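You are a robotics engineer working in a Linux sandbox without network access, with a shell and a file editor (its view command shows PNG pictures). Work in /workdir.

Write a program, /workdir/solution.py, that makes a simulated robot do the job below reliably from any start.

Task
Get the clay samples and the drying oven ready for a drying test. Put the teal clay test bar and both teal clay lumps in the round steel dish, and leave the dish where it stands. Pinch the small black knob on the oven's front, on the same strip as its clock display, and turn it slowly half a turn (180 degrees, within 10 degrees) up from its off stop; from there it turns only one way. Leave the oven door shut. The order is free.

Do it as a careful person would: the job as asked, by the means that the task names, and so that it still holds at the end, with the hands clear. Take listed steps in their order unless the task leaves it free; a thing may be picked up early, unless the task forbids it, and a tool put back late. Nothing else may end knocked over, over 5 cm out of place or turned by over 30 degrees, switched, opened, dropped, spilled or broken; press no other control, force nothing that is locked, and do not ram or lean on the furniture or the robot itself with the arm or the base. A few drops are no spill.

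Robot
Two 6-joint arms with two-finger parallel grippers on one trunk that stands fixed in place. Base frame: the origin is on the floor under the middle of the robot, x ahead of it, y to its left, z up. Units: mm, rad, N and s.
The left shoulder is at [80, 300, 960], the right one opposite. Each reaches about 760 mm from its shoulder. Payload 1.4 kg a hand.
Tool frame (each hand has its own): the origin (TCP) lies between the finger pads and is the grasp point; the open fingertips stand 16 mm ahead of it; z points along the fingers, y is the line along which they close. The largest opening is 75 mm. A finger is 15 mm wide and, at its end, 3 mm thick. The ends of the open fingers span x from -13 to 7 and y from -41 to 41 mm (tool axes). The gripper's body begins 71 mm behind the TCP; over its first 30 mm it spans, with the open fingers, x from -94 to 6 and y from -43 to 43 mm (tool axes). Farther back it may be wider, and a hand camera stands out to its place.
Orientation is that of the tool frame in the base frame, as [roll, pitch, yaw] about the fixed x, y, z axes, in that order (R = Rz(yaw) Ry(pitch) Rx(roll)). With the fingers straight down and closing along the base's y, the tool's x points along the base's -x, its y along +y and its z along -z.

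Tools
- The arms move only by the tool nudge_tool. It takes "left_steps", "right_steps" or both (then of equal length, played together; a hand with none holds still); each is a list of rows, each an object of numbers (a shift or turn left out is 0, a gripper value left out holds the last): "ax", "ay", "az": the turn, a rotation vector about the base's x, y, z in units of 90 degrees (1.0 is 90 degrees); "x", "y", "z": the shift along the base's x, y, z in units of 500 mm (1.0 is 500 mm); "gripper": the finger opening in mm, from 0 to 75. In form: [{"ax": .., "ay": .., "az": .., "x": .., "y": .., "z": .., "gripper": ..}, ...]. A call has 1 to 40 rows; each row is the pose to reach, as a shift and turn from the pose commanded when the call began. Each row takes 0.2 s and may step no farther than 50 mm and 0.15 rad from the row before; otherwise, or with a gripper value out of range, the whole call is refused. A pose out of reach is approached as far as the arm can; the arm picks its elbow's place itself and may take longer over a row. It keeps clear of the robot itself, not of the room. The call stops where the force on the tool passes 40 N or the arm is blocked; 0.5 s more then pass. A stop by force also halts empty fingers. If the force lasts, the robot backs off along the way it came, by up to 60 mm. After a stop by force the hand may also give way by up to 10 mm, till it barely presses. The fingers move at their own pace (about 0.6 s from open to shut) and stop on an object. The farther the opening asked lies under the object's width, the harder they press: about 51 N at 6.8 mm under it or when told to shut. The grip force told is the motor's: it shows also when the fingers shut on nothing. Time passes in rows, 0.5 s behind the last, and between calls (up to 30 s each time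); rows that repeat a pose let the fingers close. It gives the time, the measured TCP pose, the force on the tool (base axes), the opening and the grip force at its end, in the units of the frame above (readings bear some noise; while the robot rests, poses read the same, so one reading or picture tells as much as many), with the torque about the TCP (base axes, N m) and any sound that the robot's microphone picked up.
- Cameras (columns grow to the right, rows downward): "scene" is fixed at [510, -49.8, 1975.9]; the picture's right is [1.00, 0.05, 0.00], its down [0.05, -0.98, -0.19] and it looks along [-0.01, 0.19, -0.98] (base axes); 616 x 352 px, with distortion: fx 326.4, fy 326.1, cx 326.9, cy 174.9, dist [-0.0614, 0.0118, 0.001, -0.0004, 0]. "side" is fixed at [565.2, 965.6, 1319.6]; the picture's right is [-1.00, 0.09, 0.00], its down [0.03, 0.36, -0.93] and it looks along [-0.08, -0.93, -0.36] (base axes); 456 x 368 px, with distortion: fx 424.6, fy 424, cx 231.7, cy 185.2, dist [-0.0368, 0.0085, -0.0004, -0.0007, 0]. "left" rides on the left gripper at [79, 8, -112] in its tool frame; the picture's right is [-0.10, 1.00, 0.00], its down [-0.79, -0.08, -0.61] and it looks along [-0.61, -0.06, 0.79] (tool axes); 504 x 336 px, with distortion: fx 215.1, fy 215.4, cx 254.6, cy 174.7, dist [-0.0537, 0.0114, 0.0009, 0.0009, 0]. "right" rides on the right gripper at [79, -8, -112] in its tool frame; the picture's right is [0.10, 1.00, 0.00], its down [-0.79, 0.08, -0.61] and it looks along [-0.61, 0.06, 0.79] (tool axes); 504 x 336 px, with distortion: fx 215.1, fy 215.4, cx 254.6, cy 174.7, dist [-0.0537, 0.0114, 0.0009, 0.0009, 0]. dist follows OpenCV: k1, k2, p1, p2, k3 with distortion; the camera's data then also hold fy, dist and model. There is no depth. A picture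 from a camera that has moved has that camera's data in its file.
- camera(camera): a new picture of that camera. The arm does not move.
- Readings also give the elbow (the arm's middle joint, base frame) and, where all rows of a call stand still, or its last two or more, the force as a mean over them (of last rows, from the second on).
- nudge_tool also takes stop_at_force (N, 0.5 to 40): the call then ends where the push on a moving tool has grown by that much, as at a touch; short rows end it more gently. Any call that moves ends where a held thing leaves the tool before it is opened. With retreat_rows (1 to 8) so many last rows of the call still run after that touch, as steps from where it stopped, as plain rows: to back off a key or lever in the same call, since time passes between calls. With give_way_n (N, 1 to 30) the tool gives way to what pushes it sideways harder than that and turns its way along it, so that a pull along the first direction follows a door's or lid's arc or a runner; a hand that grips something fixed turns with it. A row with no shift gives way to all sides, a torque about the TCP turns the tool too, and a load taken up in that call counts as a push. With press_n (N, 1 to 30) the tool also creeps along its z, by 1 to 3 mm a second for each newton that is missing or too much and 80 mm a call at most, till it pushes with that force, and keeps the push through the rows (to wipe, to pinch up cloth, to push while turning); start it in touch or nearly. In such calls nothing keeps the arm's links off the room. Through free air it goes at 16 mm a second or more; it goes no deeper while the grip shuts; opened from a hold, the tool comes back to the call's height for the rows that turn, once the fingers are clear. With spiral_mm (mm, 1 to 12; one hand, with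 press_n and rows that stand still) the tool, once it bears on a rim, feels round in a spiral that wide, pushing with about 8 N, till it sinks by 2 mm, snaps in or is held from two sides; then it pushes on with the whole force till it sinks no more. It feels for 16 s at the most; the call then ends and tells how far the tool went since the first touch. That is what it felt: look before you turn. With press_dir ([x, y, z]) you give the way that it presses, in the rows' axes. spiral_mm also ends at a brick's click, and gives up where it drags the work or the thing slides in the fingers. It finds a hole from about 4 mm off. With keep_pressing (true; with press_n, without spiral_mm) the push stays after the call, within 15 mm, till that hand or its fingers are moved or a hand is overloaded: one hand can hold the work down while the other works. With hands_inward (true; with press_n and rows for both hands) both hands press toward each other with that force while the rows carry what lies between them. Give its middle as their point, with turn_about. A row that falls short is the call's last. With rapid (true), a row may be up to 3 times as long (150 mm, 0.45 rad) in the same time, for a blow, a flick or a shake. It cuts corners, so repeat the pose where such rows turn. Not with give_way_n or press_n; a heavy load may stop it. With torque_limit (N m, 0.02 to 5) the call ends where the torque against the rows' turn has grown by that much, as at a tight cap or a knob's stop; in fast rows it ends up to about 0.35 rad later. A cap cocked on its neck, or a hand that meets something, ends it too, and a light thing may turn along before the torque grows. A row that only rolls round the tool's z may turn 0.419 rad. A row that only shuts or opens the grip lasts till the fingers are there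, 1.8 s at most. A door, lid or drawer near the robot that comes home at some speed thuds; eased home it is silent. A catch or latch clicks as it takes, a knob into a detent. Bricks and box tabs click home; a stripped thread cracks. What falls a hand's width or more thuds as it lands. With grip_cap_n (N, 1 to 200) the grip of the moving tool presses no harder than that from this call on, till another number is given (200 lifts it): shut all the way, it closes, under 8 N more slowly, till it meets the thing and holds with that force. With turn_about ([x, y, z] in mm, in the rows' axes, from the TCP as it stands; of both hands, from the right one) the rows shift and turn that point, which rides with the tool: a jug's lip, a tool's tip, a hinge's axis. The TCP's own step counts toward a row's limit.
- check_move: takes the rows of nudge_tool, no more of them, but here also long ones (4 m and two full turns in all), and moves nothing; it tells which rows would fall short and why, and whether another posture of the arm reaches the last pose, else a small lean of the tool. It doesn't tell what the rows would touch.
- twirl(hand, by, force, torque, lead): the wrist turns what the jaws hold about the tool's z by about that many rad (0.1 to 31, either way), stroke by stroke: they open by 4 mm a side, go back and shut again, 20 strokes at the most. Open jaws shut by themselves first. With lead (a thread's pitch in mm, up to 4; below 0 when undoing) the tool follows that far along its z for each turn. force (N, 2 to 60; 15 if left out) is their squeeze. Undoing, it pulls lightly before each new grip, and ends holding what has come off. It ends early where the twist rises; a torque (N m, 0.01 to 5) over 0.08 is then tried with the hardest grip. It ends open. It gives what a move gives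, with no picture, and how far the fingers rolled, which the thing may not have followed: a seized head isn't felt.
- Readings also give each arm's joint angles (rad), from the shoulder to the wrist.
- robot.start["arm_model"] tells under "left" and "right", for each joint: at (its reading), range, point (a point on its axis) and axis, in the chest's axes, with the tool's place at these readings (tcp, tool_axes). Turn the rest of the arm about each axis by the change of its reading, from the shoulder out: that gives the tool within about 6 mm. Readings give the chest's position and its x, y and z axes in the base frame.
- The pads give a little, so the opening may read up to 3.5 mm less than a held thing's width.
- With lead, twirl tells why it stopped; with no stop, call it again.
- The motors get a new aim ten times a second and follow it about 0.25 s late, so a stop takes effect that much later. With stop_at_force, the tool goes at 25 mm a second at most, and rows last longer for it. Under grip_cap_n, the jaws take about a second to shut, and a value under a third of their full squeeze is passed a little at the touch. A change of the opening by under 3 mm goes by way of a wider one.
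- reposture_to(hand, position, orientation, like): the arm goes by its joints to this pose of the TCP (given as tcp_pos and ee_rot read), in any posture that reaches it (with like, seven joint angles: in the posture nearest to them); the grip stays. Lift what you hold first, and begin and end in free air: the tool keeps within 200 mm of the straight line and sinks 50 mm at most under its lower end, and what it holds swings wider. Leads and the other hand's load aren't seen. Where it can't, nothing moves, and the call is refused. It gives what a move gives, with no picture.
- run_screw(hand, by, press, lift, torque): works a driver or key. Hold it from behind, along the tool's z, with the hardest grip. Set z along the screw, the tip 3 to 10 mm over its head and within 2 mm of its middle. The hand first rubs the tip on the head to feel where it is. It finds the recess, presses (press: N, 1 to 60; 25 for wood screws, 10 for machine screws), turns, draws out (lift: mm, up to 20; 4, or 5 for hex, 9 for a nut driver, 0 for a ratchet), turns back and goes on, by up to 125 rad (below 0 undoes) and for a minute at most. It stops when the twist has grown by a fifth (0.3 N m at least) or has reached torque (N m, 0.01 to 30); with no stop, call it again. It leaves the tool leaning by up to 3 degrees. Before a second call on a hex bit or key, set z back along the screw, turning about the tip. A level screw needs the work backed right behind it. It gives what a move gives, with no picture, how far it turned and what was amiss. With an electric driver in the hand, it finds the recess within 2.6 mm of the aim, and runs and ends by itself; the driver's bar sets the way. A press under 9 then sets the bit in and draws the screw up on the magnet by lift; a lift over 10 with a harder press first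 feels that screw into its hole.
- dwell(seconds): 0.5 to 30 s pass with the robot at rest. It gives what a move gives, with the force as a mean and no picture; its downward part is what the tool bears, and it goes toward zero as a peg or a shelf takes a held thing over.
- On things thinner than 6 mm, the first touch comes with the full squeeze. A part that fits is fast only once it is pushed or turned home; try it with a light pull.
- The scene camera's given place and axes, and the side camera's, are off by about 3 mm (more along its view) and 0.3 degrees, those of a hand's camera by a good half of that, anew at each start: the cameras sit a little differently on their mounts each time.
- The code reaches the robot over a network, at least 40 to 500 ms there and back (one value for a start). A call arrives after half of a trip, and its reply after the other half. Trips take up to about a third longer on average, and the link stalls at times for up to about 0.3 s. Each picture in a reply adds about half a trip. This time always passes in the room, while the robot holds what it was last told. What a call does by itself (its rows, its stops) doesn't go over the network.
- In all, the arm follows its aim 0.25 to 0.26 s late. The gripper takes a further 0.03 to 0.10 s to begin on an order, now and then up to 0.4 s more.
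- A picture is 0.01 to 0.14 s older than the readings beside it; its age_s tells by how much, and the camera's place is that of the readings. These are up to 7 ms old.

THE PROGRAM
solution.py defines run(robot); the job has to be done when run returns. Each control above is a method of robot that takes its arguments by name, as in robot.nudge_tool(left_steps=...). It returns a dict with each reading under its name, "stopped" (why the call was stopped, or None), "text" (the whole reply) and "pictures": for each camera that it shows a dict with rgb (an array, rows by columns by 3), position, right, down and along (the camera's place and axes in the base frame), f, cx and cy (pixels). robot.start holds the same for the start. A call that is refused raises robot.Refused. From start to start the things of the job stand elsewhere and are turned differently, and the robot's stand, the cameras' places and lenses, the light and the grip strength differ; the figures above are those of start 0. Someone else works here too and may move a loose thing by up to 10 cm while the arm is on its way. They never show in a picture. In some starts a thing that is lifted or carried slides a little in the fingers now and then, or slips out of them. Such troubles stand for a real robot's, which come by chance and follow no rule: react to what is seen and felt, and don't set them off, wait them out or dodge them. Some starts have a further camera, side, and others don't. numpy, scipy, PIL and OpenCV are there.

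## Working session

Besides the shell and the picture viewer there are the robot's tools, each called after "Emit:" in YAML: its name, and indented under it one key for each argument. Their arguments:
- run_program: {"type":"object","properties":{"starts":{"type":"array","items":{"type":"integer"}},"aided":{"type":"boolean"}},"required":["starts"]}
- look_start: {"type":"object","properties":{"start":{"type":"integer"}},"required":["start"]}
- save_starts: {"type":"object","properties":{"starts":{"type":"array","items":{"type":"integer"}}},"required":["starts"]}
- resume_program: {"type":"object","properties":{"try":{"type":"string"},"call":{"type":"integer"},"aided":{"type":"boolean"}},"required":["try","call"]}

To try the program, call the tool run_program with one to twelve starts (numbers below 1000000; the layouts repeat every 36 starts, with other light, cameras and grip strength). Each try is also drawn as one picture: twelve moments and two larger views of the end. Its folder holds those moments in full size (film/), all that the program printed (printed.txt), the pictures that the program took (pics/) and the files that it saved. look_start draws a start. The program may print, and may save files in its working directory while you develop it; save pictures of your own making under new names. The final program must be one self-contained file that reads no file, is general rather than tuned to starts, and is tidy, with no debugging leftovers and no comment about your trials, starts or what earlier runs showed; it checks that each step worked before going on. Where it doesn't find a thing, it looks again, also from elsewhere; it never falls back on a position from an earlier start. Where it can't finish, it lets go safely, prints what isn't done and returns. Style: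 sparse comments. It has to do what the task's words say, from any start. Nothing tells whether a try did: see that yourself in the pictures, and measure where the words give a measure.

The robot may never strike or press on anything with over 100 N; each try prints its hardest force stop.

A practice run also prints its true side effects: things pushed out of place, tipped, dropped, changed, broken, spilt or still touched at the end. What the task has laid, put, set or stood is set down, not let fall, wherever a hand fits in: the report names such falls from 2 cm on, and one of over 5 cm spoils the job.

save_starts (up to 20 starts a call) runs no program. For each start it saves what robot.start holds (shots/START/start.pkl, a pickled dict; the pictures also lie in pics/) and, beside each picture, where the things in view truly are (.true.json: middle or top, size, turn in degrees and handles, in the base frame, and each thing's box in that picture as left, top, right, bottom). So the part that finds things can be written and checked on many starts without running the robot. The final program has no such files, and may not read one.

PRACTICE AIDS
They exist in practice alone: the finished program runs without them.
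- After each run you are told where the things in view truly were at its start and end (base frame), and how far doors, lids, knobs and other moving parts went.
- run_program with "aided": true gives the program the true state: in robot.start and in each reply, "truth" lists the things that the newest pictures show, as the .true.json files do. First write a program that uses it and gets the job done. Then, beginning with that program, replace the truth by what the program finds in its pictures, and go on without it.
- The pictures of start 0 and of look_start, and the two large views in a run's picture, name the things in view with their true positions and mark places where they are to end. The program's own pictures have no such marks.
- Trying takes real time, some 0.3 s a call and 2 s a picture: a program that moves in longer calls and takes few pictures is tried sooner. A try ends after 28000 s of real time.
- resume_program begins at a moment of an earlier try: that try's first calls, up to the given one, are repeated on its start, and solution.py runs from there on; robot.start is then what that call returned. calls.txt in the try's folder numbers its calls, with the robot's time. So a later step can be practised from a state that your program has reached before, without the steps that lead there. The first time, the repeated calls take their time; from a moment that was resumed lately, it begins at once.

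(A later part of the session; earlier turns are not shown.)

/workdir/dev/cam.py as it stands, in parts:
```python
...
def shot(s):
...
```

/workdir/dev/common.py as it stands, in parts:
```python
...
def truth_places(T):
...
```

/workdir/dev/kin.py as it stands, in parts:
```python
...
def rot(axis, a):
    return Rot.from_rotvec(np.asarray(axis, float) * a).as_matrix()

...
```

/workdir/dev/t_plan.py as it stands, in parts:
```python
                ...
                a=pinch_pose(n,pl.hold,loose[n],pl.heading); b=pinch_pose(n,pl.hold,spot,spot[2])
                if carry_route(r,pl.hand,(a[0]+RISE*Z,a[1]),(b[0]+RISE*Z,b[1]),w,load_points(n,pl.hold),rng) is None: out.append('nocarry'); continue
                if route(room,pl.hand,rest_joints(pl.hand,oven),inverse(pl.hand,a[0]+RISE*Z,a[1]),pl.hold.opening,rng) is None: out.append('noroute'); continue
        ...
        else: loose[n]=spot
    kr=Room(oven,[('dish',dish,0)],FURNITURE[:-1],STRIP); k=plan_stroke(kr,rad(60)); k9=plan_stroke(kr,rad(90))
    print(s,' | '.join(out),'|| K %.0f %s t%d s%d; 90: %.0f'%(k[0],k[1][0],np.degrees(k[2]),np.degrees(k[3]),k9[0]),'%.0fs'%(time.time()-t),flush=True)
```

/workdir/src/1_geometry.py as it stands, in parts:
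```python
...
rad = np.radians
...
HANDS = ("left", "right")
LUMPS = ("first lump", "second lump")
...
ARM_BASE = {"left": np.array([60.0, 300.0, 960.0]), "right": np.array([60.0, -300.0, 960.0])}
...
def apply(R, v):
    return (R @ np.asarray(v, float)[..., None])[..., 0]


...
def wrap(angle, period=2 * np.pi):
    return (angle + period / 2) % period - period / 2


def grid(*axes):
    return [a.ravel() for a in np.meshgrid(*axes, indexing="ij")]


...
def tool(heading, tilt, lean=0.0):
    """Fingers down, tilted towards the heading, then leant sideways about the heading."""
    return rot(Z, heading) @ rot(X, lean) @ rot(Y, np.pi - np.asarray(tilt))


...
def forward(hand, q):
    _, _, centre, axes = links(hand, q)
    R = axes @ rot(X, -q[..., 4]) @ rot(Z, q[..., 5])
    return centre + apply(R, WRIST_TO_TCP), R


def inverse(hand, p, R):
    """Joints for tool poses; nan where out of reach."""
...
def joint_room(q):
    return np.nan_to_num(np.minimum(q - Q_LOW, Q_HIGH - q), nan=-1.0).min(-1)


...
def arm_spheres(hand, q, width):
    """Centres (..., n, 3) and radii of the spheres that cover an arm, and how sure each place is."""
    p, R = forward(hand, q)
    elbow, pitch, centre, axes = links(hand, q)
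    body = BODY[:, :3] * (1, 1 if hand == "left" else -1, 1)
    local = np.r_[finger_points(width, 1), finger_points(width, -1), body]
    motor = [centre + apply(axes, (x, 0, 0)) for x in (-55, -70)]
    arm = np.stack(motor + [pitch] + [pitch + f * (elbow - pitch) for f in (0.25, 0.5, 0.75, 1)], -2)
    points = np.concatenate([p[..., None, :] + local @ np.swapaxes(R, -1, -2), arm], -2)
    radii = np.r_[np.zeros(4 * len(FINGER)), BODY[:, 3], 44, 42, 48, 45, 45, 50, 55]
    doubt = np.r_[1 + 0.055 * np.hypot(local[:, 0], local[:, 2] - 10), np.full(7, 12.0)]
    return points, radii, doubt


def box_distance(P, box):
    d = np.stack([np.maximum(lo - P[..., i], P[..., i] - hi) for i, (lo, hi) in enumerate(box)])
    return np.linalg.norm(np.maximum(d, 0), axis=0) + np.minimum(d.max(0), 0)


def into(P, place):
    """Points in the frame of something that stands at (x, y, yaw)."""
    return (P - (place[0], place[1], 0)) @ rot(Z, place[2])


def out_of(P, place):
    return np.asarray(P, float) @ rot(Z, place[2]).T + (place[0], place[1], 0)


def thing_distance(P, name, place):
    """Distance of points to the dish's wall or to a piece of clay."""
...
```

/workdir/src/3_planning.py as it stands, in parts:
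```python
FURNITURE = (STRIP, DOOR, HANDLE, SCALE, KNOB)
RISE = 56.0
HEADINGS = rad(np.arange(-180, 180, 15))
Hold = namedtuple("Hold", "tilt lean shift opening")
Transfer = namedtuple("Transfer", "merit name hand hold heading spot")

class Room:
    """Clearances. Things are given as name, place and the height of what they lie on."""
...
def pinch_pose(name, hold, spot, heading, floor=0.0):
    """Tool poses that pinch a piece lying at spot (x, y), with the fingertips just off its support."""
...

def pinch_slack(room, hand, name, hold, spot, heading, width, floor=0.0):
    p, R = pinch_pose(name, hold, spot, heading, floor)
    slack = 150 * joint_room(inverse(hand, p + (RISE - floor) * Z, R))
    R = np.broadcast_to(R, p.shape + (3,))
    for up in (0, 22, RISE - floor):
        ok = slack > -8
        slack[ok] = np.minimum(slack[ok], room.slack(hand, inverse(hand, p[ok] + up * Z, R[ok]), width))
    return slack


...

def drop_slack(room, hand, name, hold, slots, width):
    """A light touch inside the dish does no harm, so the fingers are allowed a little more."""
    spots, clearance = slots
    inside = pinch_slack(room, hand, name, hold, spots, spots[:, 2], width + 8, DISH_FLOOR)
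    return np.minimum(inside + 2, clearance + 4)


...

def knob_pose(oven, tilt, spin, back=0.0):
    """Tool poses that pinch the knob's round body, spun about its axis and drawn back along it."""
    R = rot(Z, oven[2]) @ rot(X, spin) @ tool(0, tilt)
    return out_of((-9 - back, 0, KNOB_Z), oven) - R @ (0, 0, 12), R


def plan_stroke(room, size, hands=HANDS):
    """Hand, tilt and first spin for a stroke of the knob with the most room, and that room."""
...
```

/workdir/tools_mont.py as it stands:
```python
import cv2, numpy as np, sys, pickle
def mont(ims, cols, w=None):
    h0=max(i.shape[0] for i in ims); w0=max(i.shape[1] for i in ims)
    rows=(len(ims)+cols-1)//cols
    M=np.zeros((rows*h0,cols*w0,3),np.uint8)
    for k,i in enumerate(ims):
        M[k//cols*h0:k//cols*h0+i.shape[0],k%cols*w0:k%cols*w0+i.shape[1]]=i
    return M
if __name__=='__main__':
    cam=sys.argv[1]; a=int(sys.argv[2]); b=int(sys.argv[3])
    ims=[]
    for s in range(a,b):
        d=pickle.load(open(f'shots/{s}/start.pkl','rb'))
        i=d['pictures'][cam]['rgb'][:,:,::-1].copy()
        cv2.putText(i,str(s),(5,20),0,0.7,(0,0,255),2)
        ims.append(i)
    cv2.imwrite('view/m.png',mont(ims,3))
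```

```bash
cd /workdir/dev; time python3 t_plan.py $(seq 6 35) | sed 's/ l0 / /g; s/ s0 / /g; s/ o70//g; s/ o56//g'
```

```text
6 f l t51 [10 0] | s l t51 [10 0] | STUCK ['bar'] || K 6 r t69 s-40; 90: -3 2s
7 b> l t45 s-15 [11 99] | b r t45 [11 10] | f> l t38 [10 99] | f r t38 [10 1] | s> l t30 [10 99] | s r t45 [10 -0] || K 8 r t69 s-29; 90: 7 3s
8 b> l t45 [11 99] | b r t45 [11 10] | f> l t45 [10 99] | f r t30 [10 -0] | s> l t45 [10 99] | s r t45 [10 -0] || K -2 r t59 s-59; 90: -5 3s
9 b r t51 [11 7] | f> l t38 [10 99] | f r t30 [10 1] | s> l t45 [10 99] | s r t38 [10 3] || K 7 r t69 s-35; 90: -3 2s
10 b r t45 [9 10] | f> l t38 [10 99] | f r t45 [10 1] | s> l t45 [10 99] | s r t45 [10 -1] || K 8 r t69 s-29; 90: 2 2s
11 b> l t45 [11 99] | b r t45 [11 10] | f l t51 [10 0] | s> l t45 [10 99] | s r t45 [10 1] || K 8 r t69 s-29; 90: 7 3s
12 b r t45 [11 10] | f> l t38 [10 99] | f r t38 [10 7] | s> l t30 [10 99] | s r t45 [10 -0] || K -0 r t59 s-65; 90: -8 2s
13 b r t51 l19 [10 10] | f r t51 [10 0] | s> l t45 [10 99] | s r t38 [10 0] || K -2 r t59 s-65; 90: -10 2s
14 b r t38 [11 11] | f r t51 [10 0] | STUCK ['second lump'] || K -3 r t59 s-65; 90: -8 1s
15 b l t51 l-10 [10 9] | f l t51 [10 -0] | s> l t38 [10 99] | s r t45 [10 1] || K 8 r t69 s-29; 90: 4 2s
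16 b r t51 s15 [11 9] | s r t45 [10 1] | STUCK ['first lump'] || K -2 r t69 s10; 90: -4 2s
17 b r t51 l-19 s-30 [11 2] | f> l t51 [5 99] | f r t51 [10 -0] | s l t51 [10 -1] || K 8 r t69 s-29; 90: 7 1s
18 f> l t38 [10 99] | f r t51 [10 0] | s> l t38 [10 99] | s r t51 [10 0] | STUCK ['bar'] || K 8 r t69 s-29; 90: 7 4s
19 b r t51 l19 s-30 [9 1] | f> l t45 [10 99] | f r t51 [10 0] | STUCK ['second lump'] || K 8 r t69 s-29; 90: 7 1s
20 b r t51 l10 [7 11] | f r t30 [10 2] | s r t51 [10 0] || K -0 r t59 s-90; 90: -4 2s
21 b r t45 [11 10] | f> l t30 [10 99] | f r t45 [10 1] | s> l t51 [4 99] | s r t30 [10 0] || K 6 r t69 s-35; 90: -0 2s
22 b r t51 l-10 [10 11] | f> l t45 [10 99] | f r t51 [10 0] | s> l t38 [10 99] | s r t51 [10 0] || K 8 r t69 s-29; 90: 7 2s
23 b l t51 l19 [10 10] | f l t51 [10 0] | s> l t45 [10 99] | s r t51 [10 0] || K 7 r t69 s-35; 90: 0 2s
24 b r t51 l-10 s-30 [10 0] | f> l t38 [10 99] | f r t51 [10 -0] | STUCK ['second lump'] || K -4 r t69 s-85; 90: -9 1s
25 b r t51 l10 [10 11] | f> l t45 [10 99] | f r t51 [10 0] | s> l t30 [10 99] | s r t51 [10 0] || K -3 r t59 s-59; 90: -9 2s
26 b r t38 [11 11] | f r t45 [10 0] | s> l t45 [10 99] | s r t45 [10 0] || K -2 r t69 s-20; 90: -4 2s
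27 b r t51 l-19 s15 [5 11] | f r t45 [10 1] | s> l t38 [10 99] | s r t30 [10 0] || K -3 r t59 s-65; 90: -9 1s
28 b r t45 l10 [8 11] | f r t30 [10 -0] | s> l t38 [10 99] | s r t45 [10 1] || K -2 r t59 s-65; 90: -8 2s
29 b> l t45 [11 99] | b r t51 l10 [10 11] | f r t51 [10 0] | s> l t30 [10 99] | s r t51 [10 0] || K 8 r t69 s-29; 90: 7 3s
30 f> l t51 [10 99] | f r t51 [10 0] | s> l t45 [10 99] | s r t51 [10 0] | STUCK ['bar'] || K -6 r t64 s-70; 90: -6 4s
31 b r t51 [11 7] | f r t51 [5 1] | s> l t38 [10 99] | s r t30 [10 4] || K -1 r t59 s-65; 90: -12 2s
32 b> l t45 l-19 s-15 [10 99] | b r t38 [11 11] | f> l t38 [10 99] | f r t38 [10 2] | s> l t45 [10 99] | s r t38 [10 2] || K -4 r t59 s-59; 90: -9 3s
33 b r t38 [11 11] | f> l t38 [10 99] | f r t38 [10 2] | s> l t51 [4 99] | s r t38 [10 -0] || K 2 r t59 s-65; 90: -3 2s
34 b l t51 l10 [10 11] | f l t45 [10 -1] | s> l t30 [10 99] | s r t45 [10 0] || K 8 r t69 s-29; 90: 7 2s
35 b r t51 l-10 [10 11] | f> l t45 [10 99] | f r t38 [10 1] | s> l t38 [10 99] | s r t51 [10 0] || K -3 r t59 s-59; 90: -12 2s
real	1m2.575s
user	1m1.734s
sys	0m1.012s
```

```bash
cd /workdir/dev; cat > t_why.py <<'E'
from common import *
def why(room,hand,q,width):
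    if not np.isfinite(q).all(): return 'unreach'
    P,r,d=arm_spheres(hand,q,width); L=into(P,room.oven); out=[]
    names={STRIP:'strip',DOOR:'door',HANDLE:'handle',SCALE:'scale',KNOB:'knob',BENCH:'bench'}
    D={names[b]:box_distance(L,b)+10*(d<2.6)*(b==room.surface) for b in room.furniture+[room.surface]}
    for n,p,u in room.things: D[n]=thing_distance(P-u*Z,n,p)
    D['wall']=L[:,1]-WALL_Y
    p,R=forward(hand,q)
    for n,v in D.items():
        v=v-r-d; k=np.argmin(v); out.append((round(v[k],1),n,tuple(((P[k]-p)@R).round().astype(int).tolist())))
    out.append((round(150*joint_room(q),1),'joint',int(np.argmin(np.minimum(q-Q_LOW,Q_HIGH-q)))))
    return ' '.join('%s %s%s'%o for o in sorted(out)[:2])
if __name__=='__main__':
  for s in (2,30,32,24,14,27,16,35):
    d,T=shot(s); W=truth_places(T); oven=W['oven']; dish=W['dish']
    kr=Room(oven,[('dish',dish,0)],FURNITURE[:-1],STRIP)
    print(s,'dish',into(np.r_[dish[:2],0],oven)[:2],oven[:2])
    for size in (60,45,30):
        k=plan_stroke(kr,rad(size))
        print('   ',size,'%.0f %s t%d s%d'%(k[0],k[1][0],np.degrees(k[2]),np.degrees(k[3])),' // '.join(why(kr,k[1],inverse(k[1],*knob_pose(oven,k[2],k[3]+a)),56) for a in (0,rad(size))))
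E
python3 t_why.py
```

```text
2 dish [-111.02   14.85] [675. 336.]
    60 -8 l t54 s-80 -7.8 door(-94, -40, -57) -4.2 dish(7, 40, -21) // -7.8 door(-94, -40, -57) 3.8 handle(-94, -49, -166)
    45 -8 l t54 s-65 -7.8 door(-94, -28, -57) -4.0 dish(7, 40, -21) // -7.8 door(-94, -40, -57) 3.8 handle(-94, -49, -166)
    30 -8 l t59 s-40 -7.3 dish(103, 20, -124) 2.4 door(-94, -40, -57) // -7.6 handle(-99, -43, -167) -2.7 dish(103, 20, -124)
30 dish [-76.  16.] [ 765. -240.]
    60 -6 r t64 s-70 -1.1 dish(-5, 31, 16) 7.8 door(-48, -38, -26) // -5.6 dish(88, 4, -105) 7.8 door(-48, -28, -26)
    45 -4 r t64 s-65 0.1 dish(-5, 31, 16) 7.8 door(-48, -38, -26) // -4.3 dish(88, 4, -105) 7.8 door(-48, -28, -26)
    30 -1 r t64 s-65 0.1 dish(-5, 31, 16) 7.8 door(-48, -38, -26) // -1.3 dish(88, 4, -105) 5.4 door(-30, -34, -9)
32 dish [-127.   72.] [ 715. -240.]
    60 -4 r t59 s-59 -3.8 dish(7, 51, -45) 2.4 door(-94, -28, -57) // -3.2 handle(-114, 4, -166) 2.4 door(-94, 28, -57)
    45 2 r t59 s-50 1.7 dish(7, 51, -45) 2.4 door(-94, -28, -57) // 2.4 door(-94, 28, -57) 3.2 dish(88, 4, -105)
    30 2 r t59 s-35 2.4 door(-94, 28, -57) 6.4 dish(88, 4, -105) // 2.4 door(-94, 28, -57) 3.2 dish(88, 4, -105)
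24 dish [-81.  24.] [ 765. -240.]
    60 -4 r t69 s-85 -3.3 dish(-66, 41, -40) 12.0 strip(-5, 28, 16) // -4.5 dish(88, 4, -105) 9.3 door(-30, -34, -9)
    45 -2 r t69 s-80 -1.1 dish(-16, 32, 5) 12.0 strip(-5, 28, 16) // -2.0 dish(88, 4, -105) 7.8 door(-30, -34, -9)
    30 -2 r t74 s-65 0.3 dish(7, 31, 16) 12.2 door(-30, -34, -9) // -1.6 dish(70, 4, -119) 8.0 bench(103, 4, -124)
14 dish [-80.  25.] [ 715. -340.]
    60 -3 r t59 s-65 -2.3 dish(7, 31, 16) 2.4 door(-94, -28, -57) // 0.9 handle(-114, -7, -166) 2.4 door(-94, 28, -57)
    45 -1 r t59 s-50 -1.3 dish(7, 31, 16) 2.4 door(-94, -28, -57) // 0.9 handle(-114, -7, -166) 2.4 door(-94, 28, -57)
    30 1 r t59 s-40 1.3 dish(7, 31, 16) 2.4 door(-94, 28, -57) // 2.4 door(-94, 28, -57) 3.8 dish(88, 4, -105)
27 dish [-114.   66.] [ 715. -340.]
    60 -3 r t59 s-65 -3.0 dish(7, 45, -33) 2.4 door(-94, -28, -57) // 0.9 handle(-114, -7, -166) 2.4 door(-94, 28, -57)
    45 1 r t59 s-50 2.4 door(-94, -28, -57) 3.9 dish(7, 45, -33) // 0.9 handle(-114, -7, -166) 2.4 door(-94, 28, -57)
    30 2 r t59 s-40 2.4 door(-94, 28, -57) 7.4 dish(88, 4, -105) // 2.4 door(-94, 28, -57) 3.3 dish(88, 4, -105)
16 dish [-76. -42.] [ 715. -340.]
    60 -2 r t69 s10 -2.2 dish(88, -20, -105) 10.5 bench(103, -20, -124) // 2.3 dish(-5, -31, 16) 11.3 door(-30, 34, -9)
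    45 1 r t59 s-50 2.4 door(-94, -28, -57) 7.3 dish(7, 34, -9) // 0.9 handle(-114, -7, -166) 2.4 door(-94, 28, -57)
    30 2 r t59 s-40 2.4 door(-94, 28, -57) 8.6 strip(-30, 28, -9) // 2.4 door(-94, 28, -57) 8.6 strip(-30, 28, -9)
35 dish [-141.   64.] [ 715. -240.]
    60 -3 r t59 s-59 2.4 door(-94, -28, -57) 3.4 dish(7, 51, -45) // -3.2 handle(-114, 4, -166) -0.8 dish(103, 4, -124)
    45 -1 r t59 s-50 2.4 door(-94, -28, -57) 4.1 dish(7, 51, -45) // -1.3 dish(103, 4, -124) 2.4 door(-94, 28, -57)
    30 -1 r t59 s-55 2.4 door(-94, -28, -57) 2.7 dish(7, 51, -45) // -0.1 dish(103, 4, -124) 2.4 door(-94, 28, -57)
```

```bash
cd /workdir; sed -i 's/doubt = np.r_\[1 + 0.055 \* np.hypot(local\[:, 0\], local\[:, 2\] - 10), np.full(7, 12.0)\]/doubt = np.r_[1.5 + 0.033 * np.hypot(local[:, 0], local[:, 2] - 10), np.full(7, 7.0)]/' src/1_geometry.py; cd dev; cat > t_stuck.py <<'E'
from t_why import *
for s,n in ((6,'bar'),(18,'bar'),(30,'bar'),(14,LUMPS[1]),(16,LUMPS[0]),(19,LUMPS[1]),(24,LUMPS[1])):
    d,T=shot(s); W=truth_places(T); oven=W['oven']; dish=W['dish']; pl=W[n]
    room=Room(oven,[('dish',dish,0)]); print(s,n,pl[:2],into(np.r_[pl[:2],0],oven)[:2],np.degrees(pl[2]).round(),'dist',[np.linalg.norm(pl[:2]-ARM_BASE[h][:2]).round() for h in HANDS],'dish',[np.linalg.norm(dish[:2]-ARM_BASE[h][:2]).round() for h in HANDS])
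    R=[]
    for hand in HANDS:
      for tilt,lean,shift in itertools.product((20,30,38,45,48,51,54,57,60),(0,-10,10,-19,19,-28,28),(0,-15,15,-30,30,-38,38) if n=='bar' else (0,)):
        hold=Hold(rad(tilt),rad(lean),shift,44 if n=='bar' else 58)
        hs=(pl[2]+np.array([0,np.pi])[:,None]+rad([0,-12,12])).ravel() if n=='bar' else rad(np.arange(-180,180,5))
        sl=pinch_slack(room,hand,n,hold,pl,hs,hold.opening); k=np.argmax(sl)
        R.append((round(sl[k],1),hand,tilt,lean,shift,round(np.degrees(wrap(hs[k]))),hold,hs[k]))
    R.sort(key=lambda r:-(min(r[0],5)-abs(r[3])*.1))
    for r in R[:3]:
        p,Rr=pinch_pose(n,r[6],pl,r[7]); print('    ',r[:6],why(room,r[1],inverse(r[1],p,Rr),r[6].opening),'//',why(room,r[1],inverse(r[1],p+RISE*Z,Rr),r[6].opening))
E
python3 t_stuck.py
```

```text
6 bar [660.  60.] [-55. 300.] -123.0 dist [np.float64(646.0), np.float64(700.0)] dish [np.float64(662.0), np.float64(531.0)]
     (np.float64(8.5), 'right', 51, -19, -38, 57) 10.2 bench(7, 25, 16) 13.1 dish(60, -4, -120) // 8.5 joint2 39.3 dish(88, 4, -105)
     (np.float64(5.1), 'right', 54, -19, -30, 57) 5.1 bench(103, 4, -124) 6.6 dish(40, -4, -120) // 19.7 joint2 30.6 dish(88, 4, -105)
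     (np.float64(5.1), 'right', 54, -19, -38, 57) 5.1 bench(103, 4, -124) 10.3 dish(40, -4, -120) // 35.5 dish(88, 4, -105) 36.0 joint2
18 bar [713.  22.] [-52. 262.] -7.0 dist [np.float64(710.0), np.float64(728.0)] dish [np.float64(737.0), np.float64(639.0)]
     (np.float64(4.4), 'left', 54, -19, -38, 5) 4.4 bench(88, 20, -105) 25.8 dish(7, -39, -33) // 5.3 joint2 42.1 dish(7, -25, 16)
     (np.float64(10.2), 'left', 51, -28, -38, 5) 10.2 bench(7, 25, 16) 31.1 dish(7, -34, -21) // 23.9 joint2 47.4 dish(7, -25, 16)
     (np.float64(4.6), 'left', 54, -28, -38, 5) 4.6 bench(88, 20, -105) 30.2 dish(7, -34, -21) // 44.8 joint2 47.5 dish(7, -25, 16)
30 bar [735.  87.] [-30. 327.] 87.0 dist [np.float64(708.0), np.float64(778.0)] dish [np.float64(819.0), np.float64(634.0)]
     (np.float64(-150.0), 'left', 20, 0, 0, 87) unreach // unreach
     (np.float64(-150.0), 'left', 20, 0, -15, 87) unreach // unreach
     (np.float64(-150.0), 'left', 20, 0, 15, 87) unreach // unreach
14 second lump [681.   8.] [-34. 348.] 0.0 dist [np.float64(686.0), np.float64(693.0)] dish [np.float64(842.0), np.float64(575.0)]
     (np.float64(6.2), 'left', 54, 28, 0, -40) 6.9 strip(-5, 32, 16) 10.2 bench(7, -32, 16) // 6.2 joint2 6.9 strip(-5, 32, 16)
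     (np.float64(3.6), 'left', 54, -28, 0, 5) 3.6 bench(103, 20, -124) 18.1 door(-94, -41, -57) // 16.7 door(-30, -35, -9) 20.1 joint2
     (np.float64(3.3), 'left', 57, 28, 0, -50) 3.3 bench(103, -4, -124) 4.5 strip(-5, 32, 16) // 4.5 strip(-5, 32, 16) 8.7 door(-30, 35, -9)
16 first lump [681. -18.] [-34. 322.] 0.0 dist [np.float64(698.0), np.float64(682.0)] dish [np.float64(895.0), np.float64(585.0)]
     (np.float64(7.3), 'right', 54, -28, 0, 35) 8.4 strip(-5, -32, 16) 10.2 bench(7, 32, 16) // 7.3 joint2 8.4 strip(-5, -32, 16)
     (np.float64(3.7), 'right', 51, 28, 0, -5) 10.2 bench(7, -32, 16) 12.2 door(-94, 41, -57) // 3.7 joint2 12.2 door(-94, 41, -57)
     (np.float64(3.6), 'right', 54, 28, 0, -15) 3.6 bench(103, -20, -124) 16.2 strip(-5, 32, 16) // 14.2 door(-30, 35, -9) 16.2 strip(-5, 32, 16)
19 second lump [553. 319.] [-212.  609.] 0.0 dist [np.float64(493.0), np.float64(791.0)] dish [np.float64(718.0), np.float64(646.0)]
     (np.float64(10.2), 'left', 20, 0, 0, -25) 10.2 bench(7, 29, 16) 55.6 joint3 // 14.2 joint3 66.2 bench(7, 29, 16)
     (np.float64(10.2), 'left', 30, 0, 0, 5) 10.2 bench(7, 29, 16) 114.9 joint3 // 66.2 bench(7, 29, 16) 82.2 joint3
     (np.float64(10.2), 'left', 38, 0, 0, -60) 10.2 bench(7, 29, 16) 60.1 joint3 // 24.2 joint3 66.2 bench(7, 29, 16)
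24 second lump [662. 250.] [-103.  490.] 0.0 dist [np.float64(604.0), np.float64(815.0)] dish [np.float64(810.0), np.float64(630.0)]
     (np.float64(10.2), 'left', 45, 0, 0, -15) 10.2 bench(7, 29, 16) 86.9 joint2 // 51.8 joint2 66.2 bench(7, 29, 16)
     (np.float64(10.2), 'left', 48, 0, 0, -20) 10.2 bench(7, 29, 16) 96.7 door(-94, -41, -57) // 66.2 bench(7, 29, 16) 68.7 joint2
     (np.float64(10.2), 'left', 51, 0, 0, -5) 10.2 bench(7, 29, 16) 92.5 door(-94, -41, -57) // 66.0 bench(88, 20, -105) 92.5 door(-94, -41, -57)
```

```bash
cd /workdir && python3 - <<'E'
p='src/3_planning.py'; s=open(p).read()
i=s.index('def pinch_slack'); j=s.index('def drop_slack')
s=s[:i]+'''def way_out(R, floor=0.0):
    """From a pinch to carrying height: straight up in the dish, else back along the fingers too."""
    return (RISE - floor) * Z - (0 if floor else 0.8 * RISE) * R[..., 2] * (1, 1, 0)


def pinch_slack(room, hand, name, hold, spot, heading, width, floor=0.0):
    p, R = pinch_pose(name, hold, spot, heading, floor)
    way = way_out(R, floor)
    slack = 150 * joint_room(inverse(hand, p + way, R))
    for part in (0, 0.4, 1):
        ok = slack > -8
        slack[ok] = np.minimum(slack[ok], room.slack(hand, inverse(hand, (p + part * way)[ok], R[ok]), width))
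    return slack


def holds(name):
    """Ways to hold a piece, with what speaks against each."""
    bar = name == "bar"
    leans, shifts = ((0, -10, 10, -19, 19), (0, -15, 15, -28, 28, -37, 37)) if bar else ((0, -9, 9), (0,))
    for tilt, lean, shift, narrow in itertools.product((-15, 0, 10, 20, 30, 38, 45, 51, 55), leans, shifts, (0, 1)):
        cost = abs(tilt - 20) / 20 + (lean / (9 if bar else 3.5)) ** 2 + (shift / 17) ** 2 + 2.5 * narrow
        yield Hold(rad(tilt), rad(lean), shift, (56.0 if bar else 70.0) - 12 * narrow), cost


def merit(slack):
    return np.minimum(slack, 7) + 0.15 * np.minimum(slack, 20)


def dish_slots(name, dish, contents, waiting):
    """Spots (x, y, heading) in the dish with their clearance, which leave room for the waiting pieces."""
    x, y = grid(*[np.arange(-44, 45, 4.0)] * 2)
    spots = np.c_[x, y, np.full_like(x, BENCH_Z + 12)][np.hypot(x, y) < 46] + (dish[0], dish[1], 0)
    yaw, along, aside = grid(HEADINGS[:12], (-7, 0, 7), (-21, -14, -7, 0, 7, 14, 21))
    bars = np.c_[dish[:2] + apply(rot(Z, yaw), np.c_[along, aside, 0 * yaw])[:, :2], yaw]
    bar_room = DISH_FLOOR_R + 1 - np.hypot(50 + abs(along), 15 + abs(aside))
    reach = np.min([np.linalg.norm(spots[:, :2] - ARM_BASE[hand][:2], axis=1) for hand in HANDS], 0)
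    lump_room = np.minimum(DISH_FLOOR_R + 2 - LUMP_R - np.linalg.norm(spots[:, :2] - dish[:2], axis=1), REACH - reach)
    for other, place in contents:
        lump_room = np.minimum(lump_room, thing_distance(spots, other, place) - LUMP_R)
        centre = np.r_[place[:2], BENCH_Z + 12]
        bar_room = np.minimum(bar_room, [thing_distance(centre, "bar", bar) - LUMP_R for bar in bars])
    apart = np.linalg.norm(spots[:, None] - spots, axis=2) - 2 * LUMP_R
    beside = np.array([thing_distance(spots, "bar", bar) - LUMP_R for bar in bars])

    def with_another(room):
        return np.minimum(room, np.minimum(apart, room).max(1))

    if name == "bar":
        for k, room in enumerate(np.minimum(beside, lump_room) if waiting else ()):
            bar_room[k] = min(bar_room[k], (with_another(room) if len(waiting) > 1 else room).max())
        keep = np.argsort(-bar_room)[:100]
        return np.r_[bars[keep], bars[keep] + (0, 0, np.pi)], np.tile(bar_room[keep], 2)
    if "bar" in waiting:
        lump_room = np.minimum(lump_room, np.minimum(beside, bar_room[:, None]).max(0))
    if set(waiting) - {"bar"}:
        lump_room = with_another(lump_room)
    keep = np.argsort(-lump_room)[:40]
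    slots = np.c_[np.repeat(spots[keep, :2], len(HEADINGS), 0), np.tile(HEADINGS, len(keep))]
    return slots, np.repeat(lump_room[keep], len(HEADINGS))


'''+s[j:]
s=s.replace('RISE = 56.0\n','RISE, REACH = 56.0, 660.0\n')
i=s.index('def knob_pose')
s=s[:i]+'''def knob_pose(oven, tilt, spin, back):
    """Tool poses that pinch the knob's round body, spun about its axis and drawn back along it."""
    R = rot(Z, oven[2]) @ rot(X, spin) @ tool(0, tilt)
    return out_of((-9 - back, 0, KNOB_Z), oven) - R @ (0, 0, 12), R


def plan_strokes(room):
    """The way of turning the knob that has the most room, in few strokes."""
    tilts, spins = rad(np.arange(50, 91, 2.5)), rad(np.arange(-120, 121, 5))
    tilt, spin = np.meshgrid(tilts, spins, indexing="ij")
    options = []
    for hand, back in itertools.product(HANDS, (0, 3)):
        slack = np.minimum.reduce([room.slack(hand, inverse(hand, *knob_pose(room.oven, tilt, spin, back + d)), KNOB_OPENING)
                                   for d in (0, 15, 35)])
        for size in (65, 50, 40):
            worst = np.lib.stride_tricks.sliding_window_view(slack, size // 5 + 1, axis=1).min(2)
            value = merit(worst) - abs(spins[:worst.shape[1]] + rad(size) / 2) - 2 * abs(tilts[:, None] - rad(62))
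            i, j = np.unravel_index(np.argmax(value), value.shape)
            options.append((value[i, j] + size / 8 - back / 2, Strokes(worst[i, j], hand, tilts[i], back, spins[j], rad(size))))
    return max(options)[1]
'''
s=s.replace('''Transfer = namedtuple''','''Strokes = namedtuple("Strokes", "slack hand tilt back spin size")
Transfer = namedtuple''').replace('RISE, REACH = 56.0, 660.0','RISE, REACH, KNOB_OPENING = 56.0, 660.0, 52.0')
open(p,'w').write(s)
p='dev/t_plan.py'; s=open(p).read()
s=s.replace("(a[0]+RISE*Z,a[1]),(b[0]+RISE*Z,b[1])","(a[0]+way_out(a[1]),a[1]),(b[0]+(RISE*Z if pl.spot is None else way_out(b[1])),b[1])").replace("a[0]+RISE*Z","a[0]+way_out(a[1])")
s=s.replace("k=plan_stroke(kr,rad(60)); k9=plan_stroke(kr,rad(90))","k=plan_strokes(kr)").replace("'|| K %.0f %s t%d s%d; 90: %.0f'%(k[0],k[1][0],np.degrees(k[2]),np.degrees(k[3]),k9[0])","'|| K %.0f %s t%.0f b%d s%.0f+%.0f'%(k.slack,k.hand[0],np.degrees(k.tilt),k.back,np.degrees(k.spin),np.degrees(k.size))")
open(p,'w').write(s)
E
cd dev; export OMP_NUM_THREADS=1 OPENBLAS_NUM_THREADS=1; (python3 t_plan.py $(seq 0 17) > p1.txt & python3 t_plan.py $(seq 18 35) > p2.txt; wait); cat p1.txt p2.txt | sed 's/ l0 / /g; s/ s0 / /g; s/ o70//g; s/ o56//g; s/ 99\]/]/g'
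```

```text
0 b l t45 [11 8] | f l t51 [10 -1] | s l t51 [10 -1] || K 9 r t70 b0 s-35+65 3s
1 b l t51 [9 8] | f l t45 [10 -1] | s l t55 [10 -2] || K 9 r t70 b0 s-30+65 3s
2 b l t45 l19 s-15 [7 7] | f l t30 [10 6] | s l t38 [10 1] || K -4 l t55 b0 s-80+65 3s
3 b r t51 [11 8] | f l t45 [10 0] | s> l t45 [10] | s r t38 [10 -0] || K 7 r t65 b0 s-40+50 4s
4 b r t38 [11 10] | f> l t38 [10] | f r t45 [10 3] | s> l t38 [9] | s r t38 [10 -0] || K 4 r t58 b3 s-70+65 5s
5 b r t55 l10 [10 10] | f r t55 [10 1] | s> l t20 [10] | s r t51 [10 0] || K 9 r t70 b0 s-35+65 4s
6 b r t51 l-19 s-28 [7 3] | f l t51 [10 0] | s l t51 [10 -2] || K 8 r t68 b0 s-40+65 3s
7 b> l t45 s-15 [11] | b r t38 [11 10] | f l t55 [10 -1] | s> l t20 [10] | s r t51 [10 1] || K 9 r t70 b0 s-30+65 5s
8 b> l t45 [11] | b r t38 [11 10] | f> l t38 [10] | f r t38 [10 2] | s> l t45 [10] | s r t55 [10 -0] || K 4 r t58 b3 s-45+40 6s
9 b r t45 [11 10] | f r t55 [10 1] | s> l t38 [10] | s r t30 [10 -0] || K 8 r t68 b0 s-35+65 4s
10 b r t45 [11 9] | f l t51 [10 -2] | s> l t45 [10] | s r t45 [10 2] || K 8 r t68 b0 s-35+65 4s
11 b> l t38 [11] | b r t45 [11 10] | f> l t30 [10] | f r t30 [10 5] | s> l t38 [10] | s r t30 [10 -1] || K 9 r t70 b0 s-35+65 6s
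12 b r t45 [11 9] | f r t55 [10 1] | s> l t38 [10] | s r t30 [10 0] || K 4 r t58 b3 s-55+50 4s
13 b r t51 l10 [10 10] | f r t45 [10 1] | s> l t45 [10] | s r t45 [10 0] || K 2 r t60 b0 s-50+50 4s
14 b r t38 [11 10] | f r t45 [10 3] | s r t55 l9 [-2 -1] || K 3 r t58 b3 s-45+40 3s
15 b l t51 [11 8] | f l t55 [10 -1] | s l t51 [10 -1] || K 9 r t70 b0 s-30+65 3s
16 b r t45 [11 9] | f r t55 l-9 [1 3] | s r t38 [10 0] || K 2 r t60 b0 s-45+40 3s
17 b r t55 l-19 [6 7] | f l t51 [8 -1] | s l t55 l-9 [10 -2] || K 9 r t70 b0 s-35+65 2s
18 b> l t51 l-10 s-37 [10] | b r t51 [11 8] | f> l t38 [10] | f r t45 [10 -1] | s> l t30 [10] | s r t51 [10 -2] || K 9 r t70 b0 s-30+65 5s
19 b r t55 l10 [8 10] | f> l t38 [10] | f r t51 [10 1] | s> l t30 [10] | s r t55 [10 -1] || K 9 r t70 b0 s-30+65 4s
20 b r t45 l10 [10 10] | f r t20 [10 4] | s r t45 [10 1] || K 4 r t58 b3 s-70+65 3s
21 b r t45 [11 10] | f r t51 [10 1] | s> l t45 [9] | s r t30 [10 -1] || K 7 r t68 b0 s-30+65 4s
22 b r t51 [11 8] | f> l t45 [10] | f r t45 [10 -0] | STUCK ['second lump'] || K 9 r t70 b0 s-30+65 3s
23 b l t51 l10 [7 7] | f l t51 [10 -1] | s> l t38 [10] | s r t45 [10 3] || K 8 r t68 b0 s-35+65 3s
24 b r t51 s-15 [9 7] | f r t55 [10 0] | s> l t38 [10] | s r t51 [10 -2] || K -1 r t63 b3 s-35+65 3s
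25 b r t45 [11 10] | f> l t38 [10] | f r t51 [10 1] | s l t55 l9 [10 -1] || K 3 r t60 b0 s-40+40 4s
26 b r t38 [11 10] | f r t45 l-9 [10 7] | s> l t51 [10] | s r t30 [10 1] || K 3 r t65 b0 s-35+65 4s
27 b r t38 l-19 [9 9] | f r t38 [10 3] | s> l t30 [10] | s r t30 [10 -1] || K 3 r t60 b0 s-45+40 4s
28 b r t45 s-15 [11 8] | f r t45 [10 0] | s> l t38 [10] | s r t45 l-9 [10 6] || K -1 r t60 b0 s-65+65 4s
29 b r t55 l10 [10 10] | f r t51 [10 1] | s> l t30 [10] | s r t38 [10 -0] || K 9 r t70 b0 s-35+65 4s
30 f> l t45 [10] | f r t55 [10 3] | s> l t45 [10] | s r t51 [10 3] | STUCK ['bar'] || K 1 r t63 b3 s-60+65 7s
31 b r t45 [11 10] | f r t45 [10 2] | s r t51 [10 -0] || K 4 r t58 b3 s-45+40 3s
32 b> l t51 l-10 s-15 [9] | b r t38 [11 9] | f> l t20 [10] | f r t51 [10 4] | s> l t38 [10] | s r t30 [10 -1] || K 3 r t60 b0 s-50+50 6s
33 b r t38 [11 10] | f> l t30 [10] | f r t45 [10 3] | s> l t51 [7] | s r t38 [10 -1] || K 6 r t60 b3 s-80+65 5s
34 b l t51 [8 8] | f l t51 [7 -1] | s l t55 [10 -2] || K 9 r t70 b0 s-30+65 2s
35 b r t45 [11 9] | f> l t38 [10] | f r t38 [10 7] | s l t51 [8 -1] || K 4 r t58 b3 s-45+40 3s
```

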